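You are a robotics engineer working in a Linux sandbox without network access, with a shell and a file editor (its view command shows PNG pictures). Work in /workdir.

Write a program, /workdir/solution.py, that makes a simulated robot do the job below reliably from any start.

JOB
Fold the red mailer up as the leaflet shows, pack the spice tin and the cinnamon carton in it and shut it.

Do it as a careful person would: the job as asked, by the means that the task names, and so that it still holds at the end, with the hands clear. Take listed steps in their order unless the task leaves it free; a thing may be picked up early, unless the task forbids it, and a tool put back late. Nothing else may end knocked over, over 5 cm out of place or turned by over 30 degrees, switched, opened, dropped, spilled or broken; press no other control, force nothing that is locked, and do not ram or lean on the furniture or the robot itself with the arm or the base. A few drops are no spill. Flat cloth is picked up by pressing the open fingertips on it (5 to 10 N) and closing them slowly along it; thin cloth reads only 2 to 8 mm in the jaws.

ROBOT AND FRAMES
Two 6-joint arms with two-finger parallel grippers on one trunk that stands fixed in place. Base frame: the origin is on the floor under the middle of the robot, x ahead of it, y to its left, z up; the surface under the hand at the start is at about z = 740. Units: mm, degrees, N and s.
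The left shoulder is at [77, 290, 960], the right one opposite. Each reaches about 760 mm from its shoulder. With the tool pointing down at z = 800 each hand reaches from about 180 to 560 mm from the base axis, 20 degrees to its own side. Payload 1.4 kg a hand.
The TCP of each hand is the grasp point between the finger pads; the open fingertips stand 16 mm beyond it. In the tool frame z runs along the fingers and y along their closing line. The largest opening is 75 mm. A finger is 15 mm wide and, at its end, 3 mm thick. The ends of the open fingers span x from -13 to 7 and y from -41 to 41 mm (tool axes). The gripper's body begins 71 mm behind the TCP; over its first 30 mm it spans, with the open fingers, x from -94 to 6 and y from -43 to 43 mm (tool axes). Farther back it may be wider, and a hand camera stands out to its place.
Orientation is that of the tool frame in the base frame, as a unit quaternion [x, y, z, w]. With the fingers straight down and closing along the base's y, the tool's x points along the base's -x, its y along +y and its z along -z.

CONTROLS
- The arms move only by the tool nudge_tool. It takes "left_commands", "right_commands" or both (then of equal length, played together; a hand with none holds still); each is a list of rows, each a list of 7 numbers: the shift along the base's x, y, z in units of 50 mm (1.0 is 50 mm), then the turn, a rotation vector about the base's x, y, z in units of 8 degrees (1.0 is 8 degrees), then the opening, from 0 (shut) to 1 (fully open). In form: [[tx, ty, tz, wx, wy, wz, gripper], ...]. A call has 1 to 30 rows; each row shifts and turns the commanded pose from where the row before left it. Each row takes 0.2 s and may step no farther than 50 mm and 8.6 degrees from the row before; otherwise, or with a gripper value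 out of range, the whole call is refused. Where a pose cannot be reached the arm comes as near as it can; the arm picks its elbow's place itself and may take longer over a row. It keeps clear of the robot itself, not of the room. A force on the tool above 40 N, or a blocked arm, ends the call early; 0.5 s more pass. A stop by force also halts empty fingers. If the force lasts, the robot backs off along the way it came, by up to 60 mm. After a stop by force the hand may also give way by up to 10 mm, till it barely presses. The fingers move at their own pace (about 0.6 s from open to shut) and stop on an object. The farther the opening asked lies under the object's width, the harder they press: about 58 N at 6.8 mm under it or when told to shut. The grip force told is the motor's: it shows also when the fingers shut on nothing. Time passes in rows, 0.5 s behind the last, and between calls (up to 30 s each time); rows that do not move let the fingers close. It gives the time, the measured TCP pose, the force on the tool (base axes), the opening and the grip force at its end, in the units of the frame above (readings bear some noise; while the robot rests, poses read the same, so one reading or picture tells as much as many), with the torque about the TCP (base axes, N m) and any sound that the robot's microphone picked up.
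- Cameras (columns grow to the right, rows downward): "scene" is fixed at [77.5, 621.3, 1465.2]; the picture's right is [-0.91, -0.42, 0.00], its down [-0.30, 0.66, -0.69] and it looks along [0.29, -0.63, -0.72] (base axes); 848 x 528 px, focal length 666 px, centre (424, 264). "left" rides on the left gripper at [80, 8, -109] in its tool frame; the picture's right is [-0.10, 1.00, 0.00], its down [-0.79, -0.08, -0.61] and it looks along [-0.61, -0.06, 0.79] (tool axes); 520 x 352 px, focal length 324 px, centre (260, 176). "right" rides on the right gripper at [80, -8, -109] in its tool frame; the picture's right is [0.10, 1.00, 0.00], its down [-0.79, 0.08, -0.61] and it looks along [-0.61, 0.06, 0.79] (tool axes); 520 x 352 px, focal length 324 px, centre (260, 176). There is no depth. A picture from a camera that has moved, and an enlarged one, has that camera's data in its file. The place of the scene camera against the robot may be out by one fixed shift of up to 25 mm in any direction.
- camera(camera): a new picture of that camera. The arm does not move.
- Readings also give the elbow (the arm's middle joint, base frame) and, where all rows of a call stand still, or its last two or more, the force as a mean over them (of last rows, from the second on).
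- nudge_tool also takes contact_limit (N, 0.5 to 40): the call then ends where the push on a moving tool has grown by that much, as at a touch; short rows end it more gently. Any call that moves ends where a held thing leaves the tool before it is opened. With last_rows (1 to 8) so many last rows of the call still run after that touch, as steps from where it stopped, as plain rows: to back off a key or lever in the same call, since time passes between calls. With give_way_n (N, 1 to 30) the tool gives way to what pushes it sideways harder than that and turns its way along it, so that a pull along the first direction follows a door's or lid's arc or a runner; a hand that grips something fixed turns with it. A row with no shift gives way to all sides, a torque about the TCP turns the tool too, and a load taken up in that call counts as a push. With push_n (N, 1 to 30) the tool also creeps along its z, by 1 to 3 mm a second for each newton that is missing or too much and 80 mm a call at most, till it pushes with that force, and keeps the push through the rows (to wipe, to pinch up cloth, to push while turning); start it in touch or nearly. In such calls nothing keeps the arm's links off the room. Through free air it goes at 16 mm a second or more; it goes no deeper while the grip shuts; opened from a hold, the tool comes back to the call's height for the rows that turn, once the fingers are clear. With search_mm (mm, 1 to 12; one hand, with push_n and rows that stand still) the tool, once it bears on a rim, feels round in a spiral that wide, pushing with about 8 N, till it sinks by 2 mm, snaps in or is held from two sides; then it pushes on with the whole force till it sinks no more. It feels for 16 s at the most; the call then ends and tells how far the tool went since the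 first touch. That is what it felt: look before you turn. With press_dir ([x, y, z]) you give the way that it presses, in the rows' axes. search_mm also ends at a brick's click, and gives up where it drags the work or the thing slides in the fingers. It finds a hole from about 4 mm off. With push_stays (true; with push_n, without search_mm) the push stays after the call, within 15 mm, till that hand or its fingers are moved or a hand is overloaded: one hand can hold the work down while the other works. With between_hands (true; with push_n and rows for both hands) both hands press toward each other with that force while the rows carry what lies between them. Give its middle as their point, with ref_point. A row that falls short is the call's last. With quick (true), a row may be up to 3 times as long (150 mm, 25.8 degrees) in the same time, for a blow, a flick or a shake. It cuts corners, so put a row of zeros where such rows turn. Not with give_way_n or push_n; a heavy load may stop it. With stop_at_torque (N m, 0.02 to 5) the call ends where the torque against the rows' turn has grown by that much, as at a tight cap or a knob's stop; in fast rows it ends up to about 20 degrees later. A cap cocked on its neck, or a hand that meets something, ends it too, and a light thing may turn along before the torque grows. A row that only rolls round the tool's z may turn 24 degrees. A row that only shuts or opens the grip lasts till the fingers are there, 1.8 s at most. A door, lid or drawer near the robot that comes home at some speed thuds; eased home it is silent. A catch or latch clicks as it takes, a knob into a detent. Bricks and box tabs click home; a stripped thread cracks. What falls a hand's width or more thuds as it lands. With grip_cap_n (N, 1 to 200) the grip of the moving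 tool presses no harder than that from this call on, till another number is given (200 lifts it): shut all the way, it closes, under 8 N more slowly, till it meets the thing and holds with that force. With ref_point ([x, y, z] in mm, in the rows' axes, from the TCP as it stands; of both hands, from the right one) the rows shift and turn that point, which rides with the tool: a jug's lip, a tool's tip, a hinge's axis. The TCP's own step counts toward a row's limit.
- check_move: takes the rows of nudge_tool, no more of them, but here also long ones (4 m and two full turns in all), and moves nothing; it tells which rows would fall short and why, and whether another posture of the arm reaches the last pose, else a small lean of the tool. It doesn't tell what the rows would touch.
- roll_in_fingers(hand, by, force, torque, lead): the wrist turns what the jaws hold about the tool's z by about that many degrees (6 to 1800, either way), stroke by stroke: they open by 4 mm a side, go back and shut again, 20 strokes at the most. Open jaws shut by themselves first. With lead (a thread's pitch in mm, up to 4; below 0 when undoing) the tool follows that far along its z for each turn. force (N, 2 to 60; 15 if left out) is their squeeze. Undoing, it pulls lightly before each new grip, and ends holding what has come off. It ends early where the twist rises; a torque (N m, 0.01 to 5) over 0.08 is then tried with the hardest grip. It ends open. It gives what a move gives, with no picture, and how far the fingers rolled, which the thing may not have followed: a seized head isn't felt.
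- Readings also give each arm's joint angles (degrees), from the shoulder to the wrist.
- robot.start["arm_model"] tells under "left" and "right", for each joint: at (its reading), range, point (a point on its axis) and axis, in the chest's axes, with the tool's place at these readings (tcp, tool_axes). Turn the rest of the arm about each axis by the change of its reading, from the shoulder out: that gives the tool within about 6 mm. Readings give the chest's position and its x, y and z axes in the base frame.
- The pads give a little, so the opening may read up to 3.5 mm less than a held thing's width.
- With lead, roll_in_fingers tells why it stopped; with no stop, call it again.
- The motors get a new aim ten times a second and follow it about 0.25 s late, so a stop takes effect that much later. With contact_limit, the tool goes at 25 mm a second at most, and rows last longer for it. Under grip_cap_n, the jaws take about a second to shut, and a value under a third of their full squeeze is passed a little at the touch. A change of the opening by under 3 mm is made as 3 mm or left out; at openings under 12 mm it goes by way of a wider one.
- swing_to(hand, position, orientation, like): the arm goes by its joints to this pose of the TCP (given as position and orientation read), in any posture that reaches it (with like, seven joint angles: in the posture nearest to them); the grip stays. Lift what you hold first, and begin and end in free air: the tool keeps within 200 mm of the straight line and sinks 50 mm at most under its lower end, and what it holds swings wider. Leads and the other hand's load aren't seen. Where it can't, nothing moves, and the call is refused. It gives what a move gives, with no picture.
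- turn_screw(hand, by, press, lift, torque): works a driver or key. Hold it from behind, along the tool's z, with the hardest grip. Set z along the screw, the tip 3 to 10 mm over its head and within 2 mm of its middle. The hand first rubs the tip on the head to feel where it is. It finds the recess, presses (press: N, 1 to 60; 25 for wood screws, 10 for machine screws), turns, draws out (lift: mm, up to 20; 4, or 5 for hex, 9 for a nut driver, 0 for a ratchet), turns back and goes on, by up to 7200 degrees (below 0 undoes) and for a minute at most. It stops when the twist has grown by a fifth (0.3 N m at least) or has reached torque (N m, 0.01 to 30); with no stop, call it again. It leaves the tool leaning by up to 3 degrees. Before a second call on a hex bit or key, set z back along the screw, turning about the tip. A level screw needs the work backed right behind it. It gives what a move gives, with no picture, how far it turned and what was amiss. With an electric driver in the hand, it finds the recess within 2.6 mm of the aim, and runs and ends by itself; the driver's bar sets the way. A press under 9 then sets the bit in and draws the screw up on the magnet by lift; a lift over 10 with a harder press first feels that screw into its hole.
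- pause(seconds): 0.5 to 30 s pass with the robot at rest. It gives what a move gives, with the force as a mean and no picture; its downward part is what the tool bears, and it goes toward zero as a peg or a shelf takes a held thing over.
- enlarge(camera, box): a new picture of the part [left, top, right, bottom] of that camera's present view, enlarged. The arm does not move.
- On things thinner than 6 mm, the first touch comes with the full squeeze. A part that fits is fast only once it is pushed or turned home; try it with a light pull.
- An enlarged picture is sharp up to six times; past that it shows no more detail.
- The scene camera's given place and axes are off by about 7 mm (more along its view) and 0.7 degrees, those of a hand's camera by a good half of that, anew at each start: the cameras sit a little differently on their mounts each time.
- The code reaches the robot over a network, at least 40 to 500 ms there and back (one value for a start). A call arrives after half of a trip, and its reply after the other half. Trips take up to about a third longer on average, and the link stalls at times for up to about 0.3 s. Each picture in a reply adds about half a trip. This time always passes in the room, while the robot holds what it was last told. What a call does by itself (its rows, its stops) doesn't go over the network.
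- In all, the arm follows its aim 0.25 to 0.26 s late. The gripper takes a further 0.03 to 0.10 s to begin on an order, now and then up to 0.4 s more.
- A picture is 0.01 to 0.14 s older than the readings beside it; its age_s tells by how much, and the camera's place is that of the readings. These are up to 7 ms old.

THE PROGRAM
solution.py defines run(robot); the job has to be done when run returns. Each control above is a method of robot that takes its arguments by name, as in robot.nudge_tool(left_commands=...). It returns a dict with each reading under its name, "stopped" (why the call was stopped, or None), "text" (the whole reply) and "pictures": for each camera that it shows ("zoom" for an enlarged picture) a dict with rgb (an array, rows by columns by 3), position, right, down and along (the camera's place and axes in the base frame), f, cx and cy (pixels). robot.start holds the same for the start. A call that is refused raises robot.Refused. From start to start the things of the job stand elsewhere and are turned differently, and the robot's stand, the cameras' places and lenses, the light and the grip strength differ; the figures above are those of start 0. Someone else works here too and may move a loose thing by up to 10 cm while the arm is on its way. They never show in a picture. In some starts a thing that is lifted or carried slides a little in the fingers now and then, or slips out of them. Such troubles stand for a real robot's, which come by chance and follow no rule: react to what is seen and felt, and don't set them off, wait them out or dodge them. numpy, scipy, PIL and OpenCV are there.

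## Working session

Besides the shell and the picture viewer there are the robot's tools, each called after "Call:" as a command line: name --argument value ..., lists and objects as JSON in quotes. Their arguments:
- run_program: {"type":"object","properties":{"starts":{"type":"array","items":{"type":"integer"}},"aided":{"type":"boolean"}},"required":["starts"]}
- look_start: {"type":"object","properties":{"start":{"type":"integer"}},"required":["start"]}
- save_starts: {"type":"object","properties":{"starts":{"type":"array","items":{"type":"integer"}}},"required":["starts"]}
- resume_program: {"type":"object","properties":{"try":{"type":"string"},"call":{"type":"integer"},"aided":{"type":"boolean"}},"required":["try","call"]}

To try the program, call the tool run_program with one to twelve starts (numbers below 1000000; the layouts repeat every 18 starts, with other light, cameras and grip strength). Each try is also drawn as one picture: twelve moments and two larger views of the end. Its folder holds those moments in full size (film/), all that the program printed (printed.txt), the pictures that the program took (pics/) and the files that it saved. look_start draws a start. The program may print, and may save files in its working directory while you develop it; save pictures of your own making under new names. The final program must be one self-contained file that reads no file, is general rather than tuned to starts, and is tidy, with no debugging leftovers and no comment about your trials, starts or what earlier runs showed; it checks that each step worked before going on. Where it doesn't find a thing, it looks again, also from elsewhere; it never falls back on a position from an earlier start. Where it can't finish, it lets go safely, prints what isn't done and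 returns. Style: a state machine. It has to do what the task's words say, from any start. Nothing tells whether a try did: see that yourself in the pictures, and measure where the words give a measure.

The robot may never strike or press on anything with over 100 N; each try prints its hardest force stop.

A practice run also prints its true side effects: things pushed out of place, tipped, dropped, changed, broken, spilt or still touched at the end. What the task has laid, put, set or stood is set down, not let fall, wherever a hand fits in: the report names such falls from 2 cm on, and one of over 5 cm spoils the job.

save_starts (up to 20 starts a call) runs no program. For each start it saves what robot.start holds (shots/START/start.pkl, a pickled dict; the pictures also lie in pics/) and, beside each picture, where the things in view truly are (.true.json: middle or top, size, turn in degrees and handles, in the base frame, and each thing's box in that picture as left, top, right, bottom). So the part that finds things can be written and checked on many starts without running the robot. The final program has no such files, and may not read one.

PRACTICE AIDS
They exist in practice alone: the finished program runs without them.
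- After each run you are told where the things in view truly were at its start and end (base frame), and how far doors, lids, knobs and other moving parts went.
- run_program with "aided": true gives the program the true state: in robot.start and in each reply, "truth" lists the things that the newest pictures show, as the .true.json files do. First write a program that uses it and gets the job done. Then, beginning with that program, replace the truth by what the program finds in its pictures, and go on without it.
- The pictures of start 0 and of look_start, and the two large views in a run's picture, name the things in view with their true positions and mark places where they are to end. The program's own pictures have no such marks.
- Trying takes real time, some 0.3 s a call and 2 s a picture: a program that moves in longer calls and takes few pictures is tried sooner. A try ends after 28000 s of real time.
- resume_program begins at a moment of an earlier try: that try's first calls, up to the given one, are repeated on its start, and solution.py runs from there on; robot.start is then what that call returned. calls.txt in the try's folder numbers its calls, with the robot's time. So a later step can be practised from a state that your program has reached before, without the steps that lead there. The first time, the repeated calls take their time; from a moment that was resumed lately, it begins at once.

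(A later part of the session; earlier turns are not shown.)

```bash
cd /workdir; cat src/c_motion.py src/d_hands.py
```

```text
# ---------------------------------------------------------------- moving the arms

class Snag(Exception):
    """A step did not go as planned."""


def require(condition, otherwise):
    if not condition:
        raise Snag(otherwise)


STIFFNESS = vec(80, 80, 80, 20, 15, 10)
FRICTION = vec(0.12, 0.5, 0.4, 0.2, 0.28, 0.2)
OPEN, SHUT = 75.0, 0.0
TIP = vec(2, 0, 16)


def row_size(a, b):
    return vec(np.linalg.norm(b[:3, 3] - a[:3, 3]), np.linalg.norm(turn_between(a, b)))


class Path:
    """Rows for one hand: the true pose wanted, the opening, and the force that the fingertips are to exert."""

    def __init__(self, hand, last, rows=()):
        self.hand, self.last, self.rows = hand, last, list(rows)

    def to(self, *poses, step=42, turn=7.5, grip=None, push=(0, 0, 0)):
        for goal in poses:
            start, opening, force = self.last
            count = int(np.ceil(max(*row_size(start, goal) / (step, turn), np.linalg.norm(force - push) / 4, 1)))
            self.rows += [(blend(start, goal, share), opening if grip is None else grip, force + share * (push - force))
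                          for share in np.arange(1, count + 1) / count]
            self.last = self.rows[-1]
        return self

    def stay(self, seconds, grip=None):
        self.last = (self.last[0], self.last[1] if grip is None else grip, self.last[2])
        self.rows += [self.last] * int(round(seconds / 0.2))
        return self


class Rig:
    """The two arms and their cameras, driven in true poses."""

    def __init__(self, robot):
        self.robot, self.reading = robot, dict(robot.start)
        self.belief = Belief({hand: inv(self.read(hand)) @ self.view(hand).told for hand in HANDS})
        self.aim, self.row, self.sense, self.clicks = {}, {}, {}, 0
        for hand in HANDS:
            self.restart(hand, self.width(hand))

    def restart(self, hand, opening):
        """Takes the motors' aim to be where the hand stands, as it is at the start and after a stop."""
        self.aim[hand], self.sense[hand] = self.read(hand), np.zeros(6)
        self.relax(hand, opening)

    def relax(self, hand, opening):
        """Lets the next path begin where the hand stands, with no force."""
        self.row[hand] = (self.tool(hand), opening, np.zeros(3))

    def call(self, control, **arguments):
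        reply = getattr(self.robot, control)(**arguments)
        self.clicks += str(reply.get("heard")).count("click")
        self.reading.update(reply)
        return reply

    def read(self, hand):
        return pose(self.reading[hand + "_position"], Rotation.from_quat(self.reading[hand + "_orientation"]).as_matrix())

    def tool(self, hand):
        return self.belief.true_tool(hand, self.read(hand))

    def width(self, hand):
        return self.reading[hand + "_gripper_width"]

    def lag(self, hand):
        """From where the fingertips are to where they should be."""
        return apply(self.row[hand][0], TIP) - apply(self.tool(hand), TIP)

    def view(self, camera):
        return View(camera, self.reading["pictures"][camera])

    def look(self, camera):
        self.call("camera", camera=camera)
        view = self.view(camera)
        self.belief.aim_view(view)
        return view

    def path(self, hand):
        return Path(hand, self.row[hand])

    def aims(self, hand, rows):
        """The motors' aims for these rows: offset so that the soft joints overcome their friction and exert the force."""
        aims, sense = [], self.sense[hand]
        before = arm_posture(hand, self.belief.reading_for(hand, self.row[hand][0]))[3]
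        for goal, _, force in rows:
            aim = self.belief.reading_for(hand, goal)
            _, points, axes, angles = arm_posture(hand, aim)
            sense, before = np.clip(sense + (angles - before) / 0.35, -1, 1), angles
            torques = (axes * np.cross(apply(aim, TIP) - points, force)).sum(1) / 1000
            for point, axis, offset in reversed(list(zip(points, axes, np.degrees(torques / STIFFNESS) + FRICTION * sense))):
                aim = about(point, axis, offset) @ aim
            if arm_posture(hand, aim)[0] < -7:
                raise Snag(f"the {hand} hand cannot reach {np.round(goal[:3, 3])}")
            aims.append((aim, sense))
        return aims

    def steps(self, rows):
        """The rows cut into steps that nudge_tool takes: for each the number of its row and the aims at its end."""
        plans = {hand: self.aims(hand, rows[hand]) for hand in rows}
        steps, before = [], dict(self.aim)
        for number in range(len(next(iter(rows.values())))):
            aims = {hand: plans[hand][number][0] for hand in rows}
            parts = 1 + int(max(np.max(row_size(before[hand], aims[hand]) / (49.5, 8.5)) for hand in rows))
            steps += [(number, {hand: blend(before[hand], aims[hand], part / parts) for hand in rows})
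                      for part in range(1, parts + 1)]
            before = aims
        return steps, plans

    def send(self, steps, rows, options):
        """One call of nudge_tool. Gives its reply, and how many of the steps it began."""
        before, commands = dict(self.aim), {hand: [] for hand in rows}
        for number, aims in steps:
            for hand, aim in aims.items():
                commands[hand].append([*(aim - before[hand])[:3, 3] / 50, *turn_between(before[hand], aim) / 8,
                                       rows[hand][number][1] / OPEN])
            before = aims
        reply = self.call("nudge_tool", **{hand + "_commands": np.array(commands[hand]).tolist() for hand in rows}, **options)
        short = {hand: str(reply[key]) for key in reply for hand in rows if key.startswith(hand + " hand out of reach")}
        row = re.search(r"row (\d+)", reply["stopped"] or "".join(short.values()))
        count = min(int(row[1]), len(steps)) if row else len(steps)
        before = steps[count - 2][1] if count > 1 else dict(self.aim)
        number, aims = steps[count - 1]
        self.aim.update(aims)
        self.row.update({hand: rows[hand][number] for hand in rows})
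        for hand, text in short.items():
            missing = vec(*re.search(r"short by ([\d.]+) mm and ([\d.]+) deg", text).groups())
            shares = 1 - np.minimum(missing / (row_size(before[hand], aims[hand]) + 1e-6), 1)
            self.aim[hand] = pose(blend(before[hand], aims[hand], shares[0])[:3, 3], blend(before[hand], aims[hand], shares[1])[:3, :3])
            goal = [aims[hand] for row, aims in steps if row == number][-1]
            if (row_size(self.aim[hand], goal) > (16, 10)).any():
                raise Snag(f"the {hand} hand falls short: {text}")
        return reply, count

    def run(self, *paths, carrying=False, **options):
        """Plays the paths together. Card that springs out of the jaws is no reason to stop; a lost load is."""
        length = max(len(path.rows) for path in paths)
        rows = {path.hand: path.rows + [path.last] * (length - len(path.rows)) for path in paths}
        while length:
            steps, plans = self.steps(rows)
            reply, count = self.send(steps[:30], rows, options)
            done = steps[count - 1][0] + 1
            self.sense.update({hand: plans[hand][done - 1][1] for hand in rows})
            if count < len(steps) and count == 30:
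                done = steps[count][0]
            if reply["stopped"]:
                done -= 1
                rows = {hand: rows.get(hand, [self.row[hand]] * length) for hand in HANDS}
                for hand in HANDS:
                    self.restart(hand, self.row[hand][1])
                if carrying or "held thing" not in reply["stopped"]:
                    raise Snag(f"a move ended early: {reply['stopped']}")
            rows, length = {hand: rest[done:] for hand, rest in rows.items()}, length - done

    def try_run(self, path, **options):
        """Plays a path that may well end early; the other hand then takes up its hold again."""
        hold = self.path(OTHER[path.hand]).stay(0.2)
        try:
            self.run(path, **options)
        except Snag:
            self.run(hold)

    def wait(self, seconds):
        self.call("pause", seconds=seconds)


# ---------------------------------------------------------------- hand poses
# Poses in the mailer's frame are written for the left hand; `Hands.at` mirrors them for the right.

BENCH = vec(385, 0, 0)
FLIP = np.diag([1.0, -1, 1, 1])
SETTING_TIME = 4


def flat_hand(lean, swing=0.0, forward=0.0):
    """Fingers closing along v and camera to the front; tipped to the front, leant out, then swung round to the front."""
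    return rot(Z, swing) @ rot(X, -lean) @ rot(Y, -forward) @ DOWN


def edge_hand(lean, forward=0.0):
    """Fingers closing along u and camera to the side; leant out to the side, then to the front."""
    return rot(Y, -forward) @ rot(X, -lean) @ frame(-Z, Y)


def overhand(lean):
    """Like edge_hand, but with the camera on the inner side, where the fingers have their straight edge."""
    return edge_hand(lean) @ rot(Z, 180)


def tip_at(point, rotation, tip=TIP):
    return pose(np.asarray(point, float) - rotation @ tip, rotation)


def finger(rotation, direction, opening=OPEN):
    """The tip, in the tool's frame, of the finger that lies farther in this direction."""
    return TIP + np.sign(rotation[:, 1] @ direction) * opening / 2 * Y


def standing(u, v, rotation):
    """The pose with the fingertips' lower corner on the card."""
    return tip_at((u, v, CARD), rotation, vec(0.5 - 5.5 * np.sign(rotation[2, 0]), 0, TIP[2]))


def front_hold(angle, radius=26):
    """The pose that pinches the front wall, standing at this angle, with the fingertips this far from its crease."""
    return about(vec(-HALF_DEPTH, 0, CARD / 2), Y, angle - 90) @ tip_at((-HALF_DEPTH, 58, radius), edge_hand(30))


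def upright_by(angle):
    """The direction that is tipped by this angle from straight up toward the front."""
    return vec(-sin(angle), 0, cos(angle))


def on_lid(angle, radius, v, out=CARD / 2):
    """A point on the outside of the lid, lowered by this angle, this far from its hinge."""
    return vec(HALF_DEPTH, v, HEIGHT + CARD / 2) + radius * upright_by(angle) + out * upright_by(angle - 90)


def raised(T, height):
    return pose(height * Z) @ T


def backed(T, distance):
    """The pose drawn back along the fingers."""
    return T @ pose(-distance * Z)


def down(newtons):
    return -newtons * Z


def laid(place, height=0.0):
    return pose((*place[:2], TABLE + height), rot(Z, place[2]))


def grasp(lean):
    """The pose, in a pack's frame, that holds it across its middle, leaning toward the camera's side."""
    return tip_at((0, 0, 11), flat_hand(0, 0, lean))


def clear_of_lid(u):
    """How far a hand that reaches into the mailer at u has to lean to the front for its wrist to clear the upright lid."""
    return np.degrees(np.arcsin(np.clip((u + 28) / 190, 0, 0.5)))


def bearing(hand, place):
    """The direction, in degrees, in which this arm reaches out to a place."""
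    return np.degrees(np.arctan2(place[1] - SIGN[hand] * 300, place[0] - 60))


def nearer_hand(place):
    return "left" if place[1] > 0 else "right"


def easiest(options, ease, enough=10):
    """The first option that is easy enough, or else the one that comes nearest to that."""
    return max(options, key=lambda option: min(ease(option), enough))


# ---------------------------------------------------------------- moves and looks that the steps share

class Hands:
    def __init__(self, robot):
        self.rig = Rig(robot)
        self.holder = self.load = None
        self.last_seen, self.set_in = {}, set()

    @property
    def belief(self):
        return self.rig.belief

    def angle(self, crease):
        return self.belief.angles[crease]

    def at(self, hand, T):
        return self.belief.box @ (T if hand == "left" else FLIP @ T @ FLIP)

    def towards(self, hand, direction):
        return self.belief.box[:3, :3] @ (vec(1, SIGN[hand], 1) * direction)

    def room(self, hand, *poses):
        return min(room(hand, self.at(hand, T)) for T in poses)

    def unturned(self, hand):
        """The turn that takes most of the mailer's heading out of a hand's pose."""
        return rot(Z, -0.6 * SIGN[hand] * self.belief.place[2])

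    def is_at(self, place, shift, turn):
        miss = self.belief.place - place
        return np.hypot(*miss[:2]) < shift and abs(miss[2]) < turn

    def has_card(self, hand):
        return 0.8 < self.rig.width(hand) < 8

    def go(self, hand, *poses, **options):
        return self.rig.path(hand).to(*[self.at(hand, T) for T in poses], **options)

    def swing(self, hand, goal, **options):
        """The path to a pose in the base frame that rolls the wrist the way its joint can go."""
        path = self.rig.path(hand)
        start = path.last[0]
        _, _, axes, angles = arm_posture(hand, start)
        roll = arm_posture(hand, goal)[3][5] - angles[5]
        if abs(roll) > 110:
            path.to(pose((start + goal)[:3, 3] / 2, rot(axes[5], roll / 2) @ start[:3, :3]), **options)
        return path.to(goal, **options)

    def press(self, hand, T, newtons, grip=SHUT):
        """The path that comes down gently on the card at T and presses on it."""
        return (self.go(hand, raised(T, 70), grip=grip).to(self.at(hand, raised(T, 12)))
                .to(self.at(hand, raised(T, -2)), step=5).to(self.at(hand, T), push=down(newtons)))

    def braced(self, path):
        """Plays one hand's path while the other, which holds the mailer, counters its sideways push."""
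        T, opening, force = self.rig.row[OTHER[path.hand]]
        rows = [(T, opening, force * Z - push * (1, 1, 0)) for _, _, push in path.rows]
        self.rig.run(path, Path(OTHER[path.hand], rows[-1], rows))

    def rise(self, hand, height):
        path = self.rig.path(hand)
        return path.to(path.last[0]).to(raised(path.last[0], height))

    def let_go(self, hand):
        """Opens a hand a little and draws it back along its fingers, then up."""
        rig = self.rig
        rig.relax(hand, rig.row[hand][1])
        start = rig.row[hand][0]
        rig.try_run(rig.path(hand).stay(0.4).stay(0.6, grip=min(rig.width(hand) + 14, OPEN)), grip_cap_n=200)
        if start[2, 3] < TABLE + 190:
            ways = [[backed(start, back), raised(backed(start, back), up)] for back in (70, 35, 0) for up in (90, 50, 20)]
            rig.try_run(rig.path(hand).to(*easiest(ways, lambda way: min(room(hand, T) for T in way), 2), step=20))

    # ------------------------------------------------------------ the mailer

    def lookout(self, hand):
        return tip_at((0, 215, 160), self.unturned(hand) @ edge_hand(4))

    def measure(self, views, shift, expected):
        """Fits the mailer's place and the creases named, each given as (expected, least, most). Tells if it fits."""
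        belief, before = self.belief, (self.belief.state.copy(), self.belief.cov.copy())
        creases = {name.replace("_", " "): angles for name, angles in expected.items()}
        for name, (angle, _, _) in creases.items():
            belief.expect_angle(name, angle, 5)
        belief.expect_place(belief.place, min(shift, 40), min(shift / 3, 10))
        if shift > 40:
            belief.expect_place(belief.search_place(views, belief.place, shift, 54), 40, 10)
        for _ in range(2 if creases else 1):
            if 8 < shift <= 40:
                belief.expect_place(belief.search_place(views, belief.place, 42, 18), 6, 2)
            for name, (_, least, most) in creases.items():
                belief.scan_angle(views, name, np.arange(least, most + 1, 4.0))
        fits = [belief.fit(view, belief.search_place([view], belief.place, 42, 6) if shift > 40 else None) for view in views]
        if any(share > 0.6 and count > 25 for share, count in fits):
            return True
        belief.state, belief.cov = before
        for view in views:
            belief.aim_view(view)
        return False

    def inspect(self, hands=HANDS, shift=6, **expected):
        views = [self.rig.look(hand) for hand in hands]
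        require(self.measure(views, shift, expected) or self.measure(views, 30, expected), "the mailer is not where it should be")

    def look_over(self, **options):
        self.rig.run(*[self.swing(hand, self.at(hand, self.lookout(hand)), grip=SHUT) for hand in HANDS])
        self.inspect(**options)

    def look_at_lid(self, **expected):
        self.rig.run(*[self.go(hand, tip_at((10, 150, 230), edge_hand(22)), grip=OPEN) for hand in HANDS])
        self.inspect(shift=12, **expected)

    def overview(self, x=340, y=140, yaw=0):
        """Takes both hands high over the table and gives their pictures."""
        rig = self.rig
        rig.run(*[self.swing(hand, pose((x, SIGN[hand] * y, 1000), flat_hand(0, SIGN[hand] * yaw)), grip=OPEN) for hand in HANDS])
        for hand in HANDS:
            if np.linalg.norm(rig.lag(hand)) > 12:
                rig.restart(hand, OPEN)
        return [rig.look(hand) for hand in HANDS]

    def find_mailer(self, **expected):
        for viewpoint in ((340, 140), (290, 150, -20), (330, 260, -60)):
            if self.measure(self.overview(*viewpoint) + [self.rig.look("scene")], 224, expected):
                return
        raise Snag("the mailer is nowhere to be seen")

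    def hold_front(self, hand, angle=86):
        """Pinches the front wall upright and presses the mailer down on the bench; the other hand then lets go of it."""
        rig, belief, before = self.rig, self.belief, self.holder
        if before == hand:
            return
        first = min(self.angle("front"), angle)
        rig.run(self.go(hand, pose(80 * upright_by(90 - first)) @ front_hold(first), grip=40)
                .to(self.at(hand, front_hold(first)), step=25).stay(1.0, grip=SHUT))
        require(self.has_card(hand), "the front wall is not in the jaws")
        if before is None and not (first > 80 and self.is_at(BENCH, 12, 3)):
            rig.run(self.go(hand, front_hold(angle), push=down(4)))
            belief.expect_place(BENCH, 8, 3)
            belief.expect_angle("front", angle, 0.5)
            rig.run(self.go(hand, front_hold(angle), push=down(3), step=10, turn=3))
        rig.run(self.go(hand, front_hold(angle), push=down(18)))
        self.release_front()
        self.holder = hand

    def release_front(self):
        if self.holder:
            path, self.holder = self.rig.path(self.holder), None
            self.rig.run(path.to(path.last[0]).stay(0.6, grip=40).to(raised(path.last[0], 80)))

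    def prise(self, hand, flap, edge, outward, camera_side, tip_back, most):
        """One open finger pins the card, the other pinches a flat flap's edge and rocks it up; it stays a little raised."""
        rig, gap = self.rig, 6
        upright = rot(np.cross(Z, camera_side), tip_back) @ frame(-Z, camera_side)
        pin, bite = edge + (gap - OPEN) * outward + CARD * Z, OPEN - gap

        def rocked(angle, opening=OPEN):
            return tip_at(pin, rot(np.cross(outward, Z), angle) @ upright, finger(upright, -outward, opening) + 4 * X)

        def pinching(angle, opening):
            return trim @ self.at(hand, rocked(angle, opening))

        def settle(angle):
            """Rocks the hand from this angle until the pinning finger takes the load from the one on the table."""
            for angle in np.arange(angle, angle + 8):
                rig.run(rig.path(hand).to(pinching(angle, OPEN), step=5, push=down(12)).stay(0.2))
                if np.cross(self.towards(hand, outward), Z) @ rig.reading[hand + "_ft_torque"] < -0.1:
                    break
            return angle

        most = next((a for a in range(most, 16, -4) if self.room(hand, rocked(a)) > 5), 16)
        rig.run(self.go(hand, raised(rocked(0), 100), raised(rocked(0), 60), grip=OPEN))
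        self.inspect([hand], 8)
        for attempt in range(5):
            if self.angle(flap) > (7 if attempt else 14):
                return
            rig.run(self.go(hand, raised(rocked(-6), 14), step=25))
            trim = pose(rig.lag(hand) * (1, 1, 0))
            rig.run(rig.path(hand).to(raised(pinching(-6, OPEN), 3), step=5))
            level = settle(-6 - 0.5 * attempt)
            for start, angle in ((level, 20), (level + 0.5, most)):
                rig.try_run(rig.path(hand).to(pinching(start, OPEN), push=down(12)).to(pinching(start, bite), push=down(12), grip=bite - 3)
                            .stay(0.6).stay(1.0, grip=bite - 22), grip_cap_n=7)
                rig.try_run(rig.path(hand).to(pinching(start + 4, bite), push=down(12), turn=2)
                            .to(pinching(angle, bite - angle / 8), push=down(12)).stay(0.2))
                rig.try_run(rig.path(hand).stay(0.4, grip=OPEN).to(pinching(angle / 2, OPEN), push=down(6)))
            rig.run(self.rise(hand, 15).to(self.at(hand, raised(rocked(0), 60))), grip_cap_n=200)
            self.inspect([hand], 4, **{flap: (9, 0, 60)})
        require(self.angle(flap) > 7, f"the {flap} does not come off the table")

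    def take_wing(self, hand, beside):
        """Pinches a wing of the upright lid, while the other hand plays the path beside."""
        hold = self.wing_hold(self.angle("back"), min(self.angle(hand + " wing"), 20))
        self.rig.run(self.go(hand, pose((-50, 30, 0)) @ backed(hold, 60), backed(hold, 60), grip=OPEN), beside)
        self.rig.run(self.go(hand, hold, step=25).stay(1.0, grip=SHUT))
        require(self.has_card(hand), "the lid's wing is not in the jaws")
        return hold

    def wing_hold(self, back, wing):
        poses = panel_poses({"back": back, "lid": self.angle("lid"), "left wing": wing})
        return poses["left wing"] @ tip_at((188, 108, CARD / 2), rot(Y, 90) @ edge_hand(50))

    def leave_wing(self, hand, hold):
        outside = backed(hold, 60)
        self.rig.run(self.rig.path(hand).stay(0.4, grip=OPEN).to(self.at(hand, outside), self.at(hand, pose((-60, 30, 0)) @ outside)))

    # ------------------------------------------------------------ the packs

    def stand_by(self, hand):
        return self.swing(hand, pose((350, SIGN[hand] * 270, 930), flat_hand(0, -SIGN[hand] * 45)), grip=OPEN)

    def in_mailer(self, place):
        """A pack's place in the mailer's frame."""
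        u, v, _ = apply(inv(self.belief.box), (*place[:2], TABLE))
        return vec(u, v, (place[2] - self.belief.place[2]) % 180)

    def is_inside(self, place):
        return self.angle("front") > 80 and (abs(self.in_mailer(place)[:2]) < (HALF_DEPTH, HALF_WIDTH)).all()

    def grip_for(self, hand, place):
        """How best to take a pack: the place with its heading turned to suit the wrist, the lean, and the room left."""
        def ease(option):
            hold = laid(option[0]) @ grasp(option[1])
            return min(room(hand, hold), room(hand, raised(hold, 45)), 12 + option[1])

        options = [(vec(*place[:2], place[2] + turn), lean) for lean in (14, 22, 8, 30, 0, -10) for turn in (0, 180)]
        best = easiest(options, ease)
        return (*best, ease(best))

    def close_look(self, hand, ware, place):
        """Brings a hand's camera over a place and gives what it sees of the pack."""
        if self.is_inside(place):
            self.rig.run(self.go(hand, self.lookout(hand), tip_at((-10, 52, 145), edge_hand(1, 7)), grip=OPEN))
            view = self.rig.look(hand)
            self.rig.run(self.go(hand, self.lookout(hand)))
            self.measure([view], 6, {})
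            return ware.sight(view, inside=True)
        turned, lean, _ = self.grip_for(hand, place)
        headings = (turned[2], bearing(hand, place), bearing(hand, place) - SIGN[hand] * 60)
        viewpoints = [laid((*place[:2], heading)) @ grasp(tilt) @ pose((back, 0, -105))
                      for back in (50, 100, 150) for heading in headings for tilt in (min(lean, 14), 20, -10)]
        viewpoint = easiest(viewpoints, lambda T: room(hand, T), 6)
        self.rig.run(self.swing(hand, viewpoint, grip=OPEN))
        return ware.sight(self.rig.look(hand))

    def clues(self, ware):
        """Places where the pack may be: where it was last, then what ever more pictures show."""
        if ware.name in self.last_seen:
            yield self.last_seen[ware.name]
        for viewpoint in ((330, 330), (340, 200, 50), (290, 150, -20), (300, 400, -50)):
            views = self.overview(*viewpoint) + [self.rig.look("scene")]
            for place, misfit in sorted((ware.sight(view) for view in views), key=lambda sighting: sighting[1]):
                if place is not None:
                    yield place

    def find(self, ware):
        """The pack's place as a hand's camera sees it from close by, and that hand."""
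        for place in self.clues(ware):
            for _ in range(3):
                if not (170 < place[0] < 760 and abs(place[1]) < 680):
                    break
                aim, hand = place, nearer_hand(place)
                place, misfit = self.close_look(hand, ware, aim)
                if place is None:
                    break
                if misfit < (6 if self.is_inside(place) else 2.5) and np.linalg.norm((place - aim)[:2]) < 45:
                    self.last_seen[ware.name] = place
                    return place, hand
        raise Snag(f"the {ware.name} is nowhere to be seen")

    def rake(self, hand, place):
        """Presses shut fingertips on a pack that is out of reach and draws it nearer. Gives where it should then be."""
        way = -vec(cos(bearing(hand, place)), sin(bearing(hand, place)), 0)
        distance = easiest(range(30, 121, 15), lambda far: self.grip_for(hand, place + far * way)[2], 14)
        touches = [laid((*place[:2], bearing(hand, place))) @ tip_at((0, 0, Ware.THICK), flat_hand(-SIGN[hand] * lean, -SIGN[hand] * 90))
                   for lean in (20, 35, 50, 60)]
        touch = easiest(touches, lambda T: min(room(hand, T), room(hand, raised(T, 40))))
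        drawn = pose(distance * way) @ touch
        self.rig.run(self.swing(hand, raised(touch, 40), grip=SHUT).to(raised(touch, 8), step=15).to(touch, step=4, push=down(5))
                     .to(drawn, step=8, push=down(5) + 2 * way).stay(0.2).to(raised(drawn, 50), step=15))
        return place + distance * way

    def fetch(self, ware):
        """Finds a pack and, where it lies too far out, draws it within reach. Gives its place and the hand to take it."""
        for _ in range(4):
            place, hand = self.find(ware)
            if place[0] < 450 or self.is_inside(place) or self.grip_for(hand, place)[2] > 4:
                return place, hand
            self.last_seen[ware.name] = self.rake(hand, place)
        raise Snag(f"the {ware.name} is out of reach")

    def has_ware(self, hand, ware):
        return abs(self.rig.width(hand) - ware.width) < 7

    def take(self, hand, ware, hold, opening=OPEN):
        """Shuts the jaws on a pack at this pose of the base frame and lifts it a little."""
        rig = self.rig
        self.set_in.discard(ware.name)
        rig.run(self.swing(hand, backed(hold, 45), grip=opening).to(hold, step=10))
        require(rig.lag(hand)[2] > -8, f"a finger came down on the {ware.name}")
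        rig.run(rig.path(hand).stay(1.4, grip=SHUT), grip_cap_n=20)
        self.load = (hand, ware, hold)
        self.carry(rig.path(hand).to(raised(hold, 22), step=10))

    def carry(self, path):
        hand, ware, _ = self.load
        try:
            self.rig.run(path, carrying=True)
        finally:
            tool = self.rig.tool(hand)
            self.last_seen[ware.name] = vec(*tool[:2, 3], np.degrees(np.arctan2(-tool[0, 1], tool[1, 1])))
        require(self.has_ware(hand, ware), f"the {ware.name} is not in the jaws")

    def set_down(self, T, spread):
        """Lowers the pack until it bears, opens the jaws by this much and draws them out along the fingers."""
        rig, (hand, ware, _) = self.rig, self.load
        self.carry(rig.path(hand).to(T, step=5, push=down(3)).stay(0.4))
        require(rig.lag(hand)[2] > -16, f"the {ware.name} came down on something")
        self.load = None
        rig.run(rig.path(hand).stay(0.8, grip=rig.width(hand) + spread).to(backed(T, 25), step=8).to(backed(T, 70), step=15), grip_cap_n=200)

    def put_back(self):
        """Returns a pack that is still in the jaws to where it was taken from."""
        if self.load and self.has_ware(*self.load[:2]):
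            hand, _, hold = self.load
            self.rig.relax(hand, SHUT)
            over = [raised(T, TABLE + 115 - T[2, 3]) for T in (self.rig.tool(hand), hold)]
            self.carry(self.rig.path(hand).to(*over, raised(hold, 12), step=20))
            self.set_down(hold, 12)
        self.load = None
```

```bash
cd /workdir; sed -n 1,330p src/e_job.py
```

```text
# ---------------------------------------------------------------- the job

STEPS = {
    "survey": "find the mailer",
    "clear_way": "clear the way to the bench",
    "prise_wing": "prise the blank off the table",
    "raise_back": "raise the back wall",
    "stand_back": "stand the back wall up",
    "centre": "bring the mailer to the bench",
    "crease_back": "crease the back wall",
    "lean_back": "ease the lid back",
    "raise_front": "raise the front wall",
    "right_ears": "fold the right ears in",
    "left_ears": "fold the left ears in",
    "left_wall": "lock the left wall",
    "right_wall": "lock the right wall",
    "pack_tin": "pack the spice tin",
    "pack_carton": "pack the cinnamon carton",
    "pack_tight": "leave a gap for the tuck flap",
    "fold_tuck": "fold the tuck flap",
    "right_wing": "fold the lid's right wing",
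    "left_wing": "fold the lid's left wing",
    "lower_lid": "lower the lid",
    "tuck_in": "tuck the flap in",
    "press_lid": "press the lid shut",
}
TRIES = 8


class Job(Hands):
    """The state machine. A state does one of the STEPS and checks it; it gives the next state where that is out of turn."""

    def __init__(self, robot):
        super().__init__(robot)
        self.state, self.visits = "survey", dict.fromkeys(STEPS, 0)
        self.worker, self.table_edge, self.creased = "left", np.inf, False

    @property
    def bench(self):
        """Where the mailer is first carried, with its flat front wall still on the table."""
        return vec(max(405, self.table_edge + 130), 0, 0)

    # ------------------------------------------------------------ making room

    def survey(self):
        for view in self.overview():
            self.belief.sight_fingertips(view)
        self.belief.expect_place((380, 0, 0), 40, 10)
        self.find_mailer()

    def clearance(self, ware, place):
        """How far a pack keeps from the ground that the blank and the fingers sweep on the way to the bench."""
        rim = ware.solid(place)[0]
        rim = np.vstack([rim, (rim + np.roll(rim, 1, 0)) / 2])
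        stops = [(stop, 233) for stop in np.linspace(self.belief.place, self.bench, 5)] + [(self.bench, 258), (BENCH, 258)]
        return min((abs(apply(inv(laid(stop)), rim)[:, :2] - middle) - half).max(1).min()
                   for stop, span in stops for middle, half in (((-27, 0), (97, 150)), ((0, 0), (60, span))))

    def parking(self, ware, hand, place, lean):
        """The nearest free place on the table where this hand can set a pack down and take it up again."""
        others = [seen for name, seen in self.last_seen.items() if name != ware.name]

        def ease(spot):
            u, v = apply(inv(self.belief.box), ware.solid(spot)[0])[:, :2].T
            free = min(self.clearance(ware, spot) - 35, abs(v).min() - 205, *[np.hypot(*(spot - other)[:2]) - 120 for other in others])
            return min(free, room(hand, laid(spot) @ grasp(lean)), room(hand, laid(spot, 45) @ grasp(lean))) if free > 0 else free

        spots = [vec(x, SIGN[hand] * y, heading)
                 for x in np.arange(max(self.table_edge + 60, 260), max(place[0], 520) + 1, 20)
                 for y in np.arange(max(abs(place[1]), 400), 240, -20)
                 for heading in (place[2], place[2] - 30, place[2] + 30, place[2] - 60, place[2] + 60)]
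        return easiest(sorted(spots, key=lambda spot: np.linalg.norm(spot - place)), ease)

    def clear_way(self):
        """Moves the tin and the carton aside where they lie in the way of the folding."""
        self.table_edge = min(self.table_edge, *[solid[..., 0].min() for solid in folded_slabs(self.belief.box, {})])
        for ware in WARES:
            place, hand = self.find(ware)
            if self.clearance(ware, place) < 25:
                place, hand = self.fetch(ware)
                place, lean, _ = self.grip_for(hand, place)
                spot = self.parking(ware, hand, place, lean)
                self.take(hand, ware, laid(place) @ grasp(lean))
                self.carry(self.rig.path(hand).to(laid(spot, 16) @ grasp(lean), step=20))
                self.set_down(laid(spot) @ grasp(lean), 20)
                require(self.clearance(ware, self.find(ware)[0]) > 10, f"the {ware.name} is still in the way")
            self.rig.run(self.stand_by(hand))

    # ------------------------------------------------------------ the back wall

    def draw_near(self):
        """Both hands press lightly on the floor and draw the blank toward the robot."""
        spot, pull = standing(-5, 68, edge_hand(33)), pose(-50 * X)
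        self.rig.run(*[self.press(hand, spot, 6).to(pull @ self.at(hand, spot), step=6, push=down(6) - 3 * X).stay(0.2)
                       .to(pull @ self.at(hand, raised(spot, 60))) for hand in HANDS])
        self.belief.expect_place(self.belief.place - (35, 0, 0), 20, 5)
        self.look_over(shift=20)

    def prise_wing(self):
        hand = min(HANDS, key=lambda side: np.linalg.norm(self.at(side, pose((190, 143, 0)))[:2, 3] - (77, SIGN[side] * 290)))
        self.worker = hand
        self.rig.run(*[self.swing(side, self.at(side, tip_at((-10, 130, 150), self.unturned(side) @ edge_hand(15)))) for side in HANDS])
        for tip_back in (5, 12, 20):
            if self.room(hand, *[tip_at((190, 110, 12), flat_hand(-rock, 0, tip_back)) for rock in (0, 22)]) > 5:
                return self.prise(hand, hand + " wing", vec(190, 143.3, 0), Y, -X, tip_back, 40)
        self.draw_near()
        return "prise_wing"

    def raise_back(self):
        """The lower open finger slides under the raised wing and swings the lid and the back wall up."""
        rig, hand, holder = self.rig, self.worker, OTHER[self.worker]
        fan = next((f for f in (0, 10, 20, 30, 40) if self.room(hand, tip_at((195, 100, 32), flat_hand(54, 0, f))) > 12), 48)

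        def scoop(angle, v, z=0):
            rotation = rot(Y, -0.35 * angle) @ flat_hand(54, 0, fan * (1 - angle / 130))
            return tip_at((HALF_DEPTH + 133 * cos(angle), v, z + 133 * sin(angle)), rotation, finger(rotation, -Z))

        rig.run(self.go(hand, scoop(0, 156, 70), scoop(0, 156, 15), grip=OPEN),
                self.press(holder, standing(-25, 55, self.unturned(holder) @ edge_hand(28)), 14))
        rig.run(self.go(hand, scoop(0, 154, 3), step=5).to(self.at(hand, scoop(0, 130, 3)), self.at(hand, scoop(0, 102, 6)), step=8))
        rig.run(self.go(hand, scoop(8, 96), scoop(18, 90), scoop(30, 85), step=12))
        rig.run(self.go(hand, *[scoop(angle, 85) for angle in (45, 60, 72, 84, 94)], step=30).stay(1.5))
        rig.run(self.go(hand, *[scoop(angle, 85) for angle in (76, 56, 36)], scoop(36, 170)))
        rig.run(self.rise(holder, 60), self.go(hand, tip_at((90, 190, 150), flat_hand(40, 20))))
        self.look_over(shift=12, back=(45, 0, 72), lid=(5, -8, 32), **{hand + " wing": (20, 0, 60)})
        return None if self.angle("back") > 28 else "prise_wing"

    def bend_back(self, newtons):
        """A fingertip behind the lid bends the back wall over the floor, then presses on the wall itself with this force."""
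        rig, hand, holder = self.rig, self.worker, OTHER[self.worker]
        first = self.angle("back") - 18

        def behind(angle, v=65, radius=None, swings=None, lean=50):
            swing = np.interp(angle, (first, 135), swings or (first_swing, last_swing))
            radius = radius or np.interp(angle, (30, 70, 100, 135), (110, 125, 125, 90))
            return tip_at((HALF_DEPTH + radius * cos(angle), v, radius * sin(angle)), flat_hand(lean, swing))

        first_swing = easiest((0, 15, 30, 45), lambda s: self.room(hand, *[behind(first, v, None, (s, s)) for v in (65, 175)]))
        last_swing = easiest((0, -15, -30, -45), lambda s: self.room(hand, behind(150, 65, None, (s, s))))
        stand = easiest([standing(-8, 188, rot(Z, s) @ edge_hand(38)) for s in (0, 10, -10, 20, -20, 30, -30)],
                        lambda T: self.room(holder, T, raised(T, 70)))
        rig.run(self.go(hand, tip_at((50, 190, 140), flat_hand(30, first_swing)), behind(first, 175), grip=SHUT),
                self.press(holder, stand, 22, grip=OPEN))
        path = self.go(hand, *[behind(angle) for angle in np.linspace(first, 135, 7)], step=30)
        if newtons:
            path.to(self.at(hand, behind(133, 72, 50, lean=56)), step=10, push=down(5)).stay(0.4)
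            self.braced(path.to(self.at(hand, behind(146, 72, 53, lean=56)), push=self.towards(hand, newtons * vec(-0.15, 0, -1))))
            rig.wait(6)
            way_out = [behind(angle, 78, 50, lean=62) for angle in (115, 92, 66)] + [behind(62, 185, 56, lean=62)]
            self.braced(self.go(hand, behind(140, 72, 53, lean=56), push=down(6)).to(*[self.at(hand, T) for T in way_out], step=20))
        else:
            self.braced(path)
            rig.wait(1)
            self.braced(self.go(hand, *[behind(angle) for angle in (120, 105, 85, 64)], behind(64, 180)))
        rig.run(self.rise(holder, 60), self.go(hand, tip_at((60, 210, 130), flat_hand(40, first_swing))))
        self.look_over(shift=12, back=(85 if newtons else 70, 0, 100), lid=(5, -8, 32), **{hand + " wing": (25, 0, 60)},
                       **{side + " back ear": (-8, -40, 8) for side in HANDS if newtons})

    def stand_back(self):
        self.bend_back(0)
        return None if self.angle("back") > 58 else "stand_back"

    def centre(self):
        """Carries the mailer by a wing to where both hands can work on it."""
        rig, hand, other = self.rig, self.worker, OTHER[self.worker]
        hold = self.take_wing(hand, self.go(other, tip_at((-50, 200, 170), self.unturned(other) @ edge_hand(10))))
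        start = self.at(hand, raised(hold, 18))
        self.belief.expect_place(self.bench, 20, 8)
        rig.run(rig.path(hand).to(start, step=10).to(self.at(hand, raised(hold, 18)), step=15, turn=3).stay(0.4),
                rig.path(other).stay(0.2).to(self.at(other, tip_at((-50, 200, 170), edge_hand(10))), step=15, turn=3), carrying=True)
        rig.run(self.go(hand, hold, step=6).stay(0.4))
        self.leave_wing(hand, hold)
        self.look_over(shift=20, back=(self.angle("back"), 52, 92), lid=(self.angle("lid"), -8, 32), **{hand + " wing": (20, 0, 60)})
        if not self.is_at(self.bench, 14, 5):
            return "centre"
        return "raise_front" if self.creased else None

    def crease_back(self):
        """The side walls only roll over the back ears once the back wall has lost most of its spring."""
        if not self.is_at(self.bench, 25, 8):
            return "centre"
        self.bend_back(21)
        return None if self.angle("back") > 78 or self.visits["crease_back"] > 2 else "crease_back"

    def lean_back(self):
        """Straightens the raised wing and eases the lid back, both out of the way of the work on the walls."""
        rig, hand, holder = self.rig, self.worker, OTHER[self.worker]
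        self.take_wing(hand, self.press(holder, standing(-20, 188, edge_hand(38)), 14, grip=OPEN))
        leant = tip_at((122, 108, 118), edge_hand(55, 8))
        rig.run(self.go(hand, self.wing_hold(95, -10), step=15).stay(0.6).stay(0.6, grip=OPEN).to(self.at(hand, leant), step=20)
                .stay(0.4).to(self.at(hand, pose(-30 * X) @ leant), step=20))
        self.leave_wing(hand, pose(-30 * X) @ leant)
        rig.run(self.rise(holder, 60))
        self.look_over(back=(72, 56, 100), **{hand + " wing": (0, -24, 40)})
        self.creased = True
        return None if self.angle(hand + " wing") < 14 or self.visits["lean_back"] > 2 else "lean_back"

    # ------------------------------------------------------------ the front wall, the ears and the side walls

    def scoop_front(self, hand, holder):
        """One open finger slides under the prised front wall and swings it up, while the other hand pins the floor."""
        self.rig.run(self.press(holder, standing(-15, 58, edge_hand(40)), 24))
        self.prise(hand, "front", vec(-124, 60, 0), -X, Y, 20, 28)
        rotation = easiest([edge_hand(25, forward) for forward in (42, 36, 30)],
                           lambda R: self.room(hand, tip_at((-134, 58, 5), R, finger(R, -X))))

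        def behind(angle, radius):
            return tip_at((-HALF_DEPTH - radius * cos(angle), 58, radius * sin(angle)), rotation, finger(rotation, -X))

        path = self.go(hand, raised(behind(4, 74), 50), raised(behind(4, 74), 10)).to(self.at(hand, behind(4, 72)), step=5)
        path.to(self.at(hand, behind(5, 56)), step=8)
        for angle in (18, 35, 52, 70, 84, 96):
            path.to(self.at(hand, behind(angle, np.interp(angle, (18, 60), (53, 48)))), step=6,
                    push=self.towards(hand, min(4 + angle / 9, 9) * vec(sin(angle), 0, cos(angle))))
        self.braced(path.stay(1.6))
        self.braced(self.go(hand, behind(70, 50), behind(45, 52), front_hold(70, 28), grip=66, step=12))
        self.rig.run(self.rise(holder, 90))

    def raise_front(self):
        rig, hand, other = self.rig, "left", "right"
        if self.angle("front") < 40:
            if not self.is_at(self.bench, 28, 9):
                return "centre"
            self.scoop_front(hand, other)
            self.belief.expect_angle("front", 70, 5)
        else:
            rig.run(self.go(hand, self.lookout(hand), raised(front_hold(self.angle("front")), 70), grip=66))
        rig.run(self.go(hand, front_hold(self.angle("front")), push=down(4)).stay(1.0, grip=SHUT))
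        require(self.has_card(hand), "the front wall is not in the jaws")
        rig.run(self.go(hand, front_hold(92), front_hold(104), push=down(5)),
                self.go(other, backed(raised(front_hold(86), 70), 60), self.lookout(other)))
        rig.wait(3)
        self.belief.expect_place(BENCH, 8, 3)
        self.belief.expect_angle("front", 86, 0.5)
        rig.run(self.go(hand, front_hold(86), push=down(3), step=10).to(self.at(hand, front_hold(86)), push=down(18)))
        self.holder = hand
        self.inspect([other], 8, back=(72, 56, 96))

    def fold_ears(self, hand):
        """A fingertip bends both ears of one side well past square."""
        rig = self.rig
        self.hold_front(OTHER[hand])
        for wall, end in (("front", -1), ("back", 1)):
            def behind(angle, radius=43, gap=4):
                sway = np.interp(angle, (20, 60, 100, 130), (6, 0, 2, 10)) if wall == "back" else 0
                swing = np.interp(angle, (10, 120), (10, 42) if wall == "back" else (0, 18))
                hinge, radius = vec(end * HALF_DEPTH + sway, 95, 31), radius - 5 * (angle > 110)
                return tip_at(hinge + radius * vec(-end * sin(angle), cos(angle), 0) + gap * vec(end * cos(angle), sin(angle), 0),
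                              flat_hand(57, swing))

            start = behind(0, 40, 36 if wall == "front" else 50)
            path = self.go(hand, pose((0, 60, 30)) @ start, grip=SHUT).to(self.at(hand, start), step=30)
            for angle in (10, 35, 60, 80, 100, 122, 145):
                path.to(self.at(hand, behind(angle)), step=14, push=self.towards(hand, -3 * vec(end * cos(angle), sin(angle), 0)))
            rig.run(path)
            rig.wait(SETTING_TIME)
            blocked = np.linalg.norm(rig.lag(hand)) > 18
            rig.run(self.go(hand, behind(115), behind(85), behind(65, 44, 20), tip_at((end * 10, 185, 50), flat_hand(57, 10))))
            require(not blocked, f"the {hand} {wall} ear does not give")
        ears = [f"{hand} {wall} ear" for wall in ("front", "back")]
        rig.run(self.go(hand, self.lookout(hand)))
        self.inspect([hand], back=(72, 56, 96), **dict.fromkeys(ears, (88, 0, 100)))
        return None if min(map(self.angle, ears)) > 50 else hand + "_ears"

    def right_ears(self):
        return self.fold_ears("right")

    def left_ears(self):
        return self.fold_ears("left")

    def prop_back(self, hand):
        """Pushes the back wall upright."""
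        def behind(u, v=85):
            return tip_at((u, v, 34), flat_hand(67, 2))

        self.rig.run(self.go(hand, raised(behind(60, 205), 50), behind(104, 170), behind(104), grip=SHUT)
                     .to(self.at(hand, behind(62)), step=12, push=self.towards(hand, -6 * X)).stay(1.0)
                     .to(self.at(hand, behind(95)), self.at(hand, behind(90, 185)), self.at(hand, raised(behind(30, 205), 40))))

    def roll_wall(self, hand):
        """Swings a side flap up and rolls it over the ears with one finger while the other keeps the outer wall upright."""
        rig, holder = self.rig, OTHER[hand]
        held = rig.row[holder][0]
        tilted = about(self.at(holder, pose((0, HALF_WIDTH, 0)))[:3, 3], SIGN[hand] * self.belief.box[:3, 0], 10) @ held

        def jaws(v, z, lean, opening):
            rotation = flat_hand(lean, 0, 22)
            return self.at(hand, tip_at((-22, v, z), rotation, finger(rotation, -Y, opening)))

        def pushing(newtons, angle):
            return self.towards(hand, newtons * vec(0, -sin(angle), cos(angle)))

        rig.run(rig.path(holder).to(held, push=down(3)).to(tilted, turn=3, push=down(3)),
                rig.path(hand).to(jaws(246, 110, 45, 0), jaws(246, 30, 45, 0), grip=SHUT).to(jaws(244, 12, 45, 0), step=10))
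        rig.run(rig.path(hand).to(jaws(203, 12, 48, 0), step=12))
        rig.run(rig.path(holder).to(held, turn=3, push=down(3)).to(held, push=down(18)))
        path = rig.path(hand)
        for angle, opening in ((15, 0), (30, 0), (45, 0), (62, 58), (78, 58), (92, 58)):
            path.to(jaws(HALF_WIDTH + 105 * cos(angle), 105 * sin(angle), 50, opening), step=12, grip=opening, push=pushing(2.5, angle))
        rig.run(path)
        path = rig.path(hand)
        for roll, lean, opening, newtons in ((22, 56, 58, 4), (45, 56, 59, 5), (68, 46, 59, 5), (90, 32, 57, 4), (106, 25, 53, 4),
                                             (122, 17, 46, 4), (137, 9, 38, 3), (152, 2, 29, 2), (163, 2, 20, 0), (172, 5, 13, 0)):
            v, z = vec(95, 66) + 44 * vec(-sin(roll), cos(roll)) + 4 * vec(cos(roll), sin(roll))
            path.to(jaws(v, z, lean, opening), step=6, turn=4, grip=opening, push=pushing(newtons, 90 + min(roll, 90)))
            if roll in (45, 90, 122, 152):
                rig.run(path)
                path = rig.path(hand)
        clicks = rig.clicks
        rig.run(path.to(jaws(90, 25, 7, 9), turn=3, grip=SHUT).stay(1.2))
        if rig.width(hand) > 13:
            rig.run(rig.path(hand).to(jaws(90, 27, 13, 9), turn=3).stay(0.8))
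        rig.run(rig.path(hand).to(jaws(91, 26, 0, 9), turn=3, push=down(12)), grip_cap_n=32)
        for lean in (-7, -14, -20):
            rig.run(rig.path(hand).to(jaws(91, 26, lean, 9 - 0.4 * lean), turn=3, push=down(12)).stay(0.4))
        rig.run(rig.path(hand).to(jaws(91, 28, -8, 12), turn=3).stay(0.6, grip=36).to(jaws(78, 110, 0, 36), step=30), grip_cap_n=200)
        require(rig.clicks - clicks >= 2, f"the tabs of the {hand} wall did not click home")
        for crease in ("outer", "top", "inner", "front ear", "back ear"):
            self.belief.expect_angle(f"{hand} {crease}", 90, 0.3)

    def left_wall(self):
        self.hold_front("right")
        self.prop_back("left")
        self.roll_wall("left")

    def right_wall(self):
        self.hold_front("left")
        self.roll_wall("right")
```

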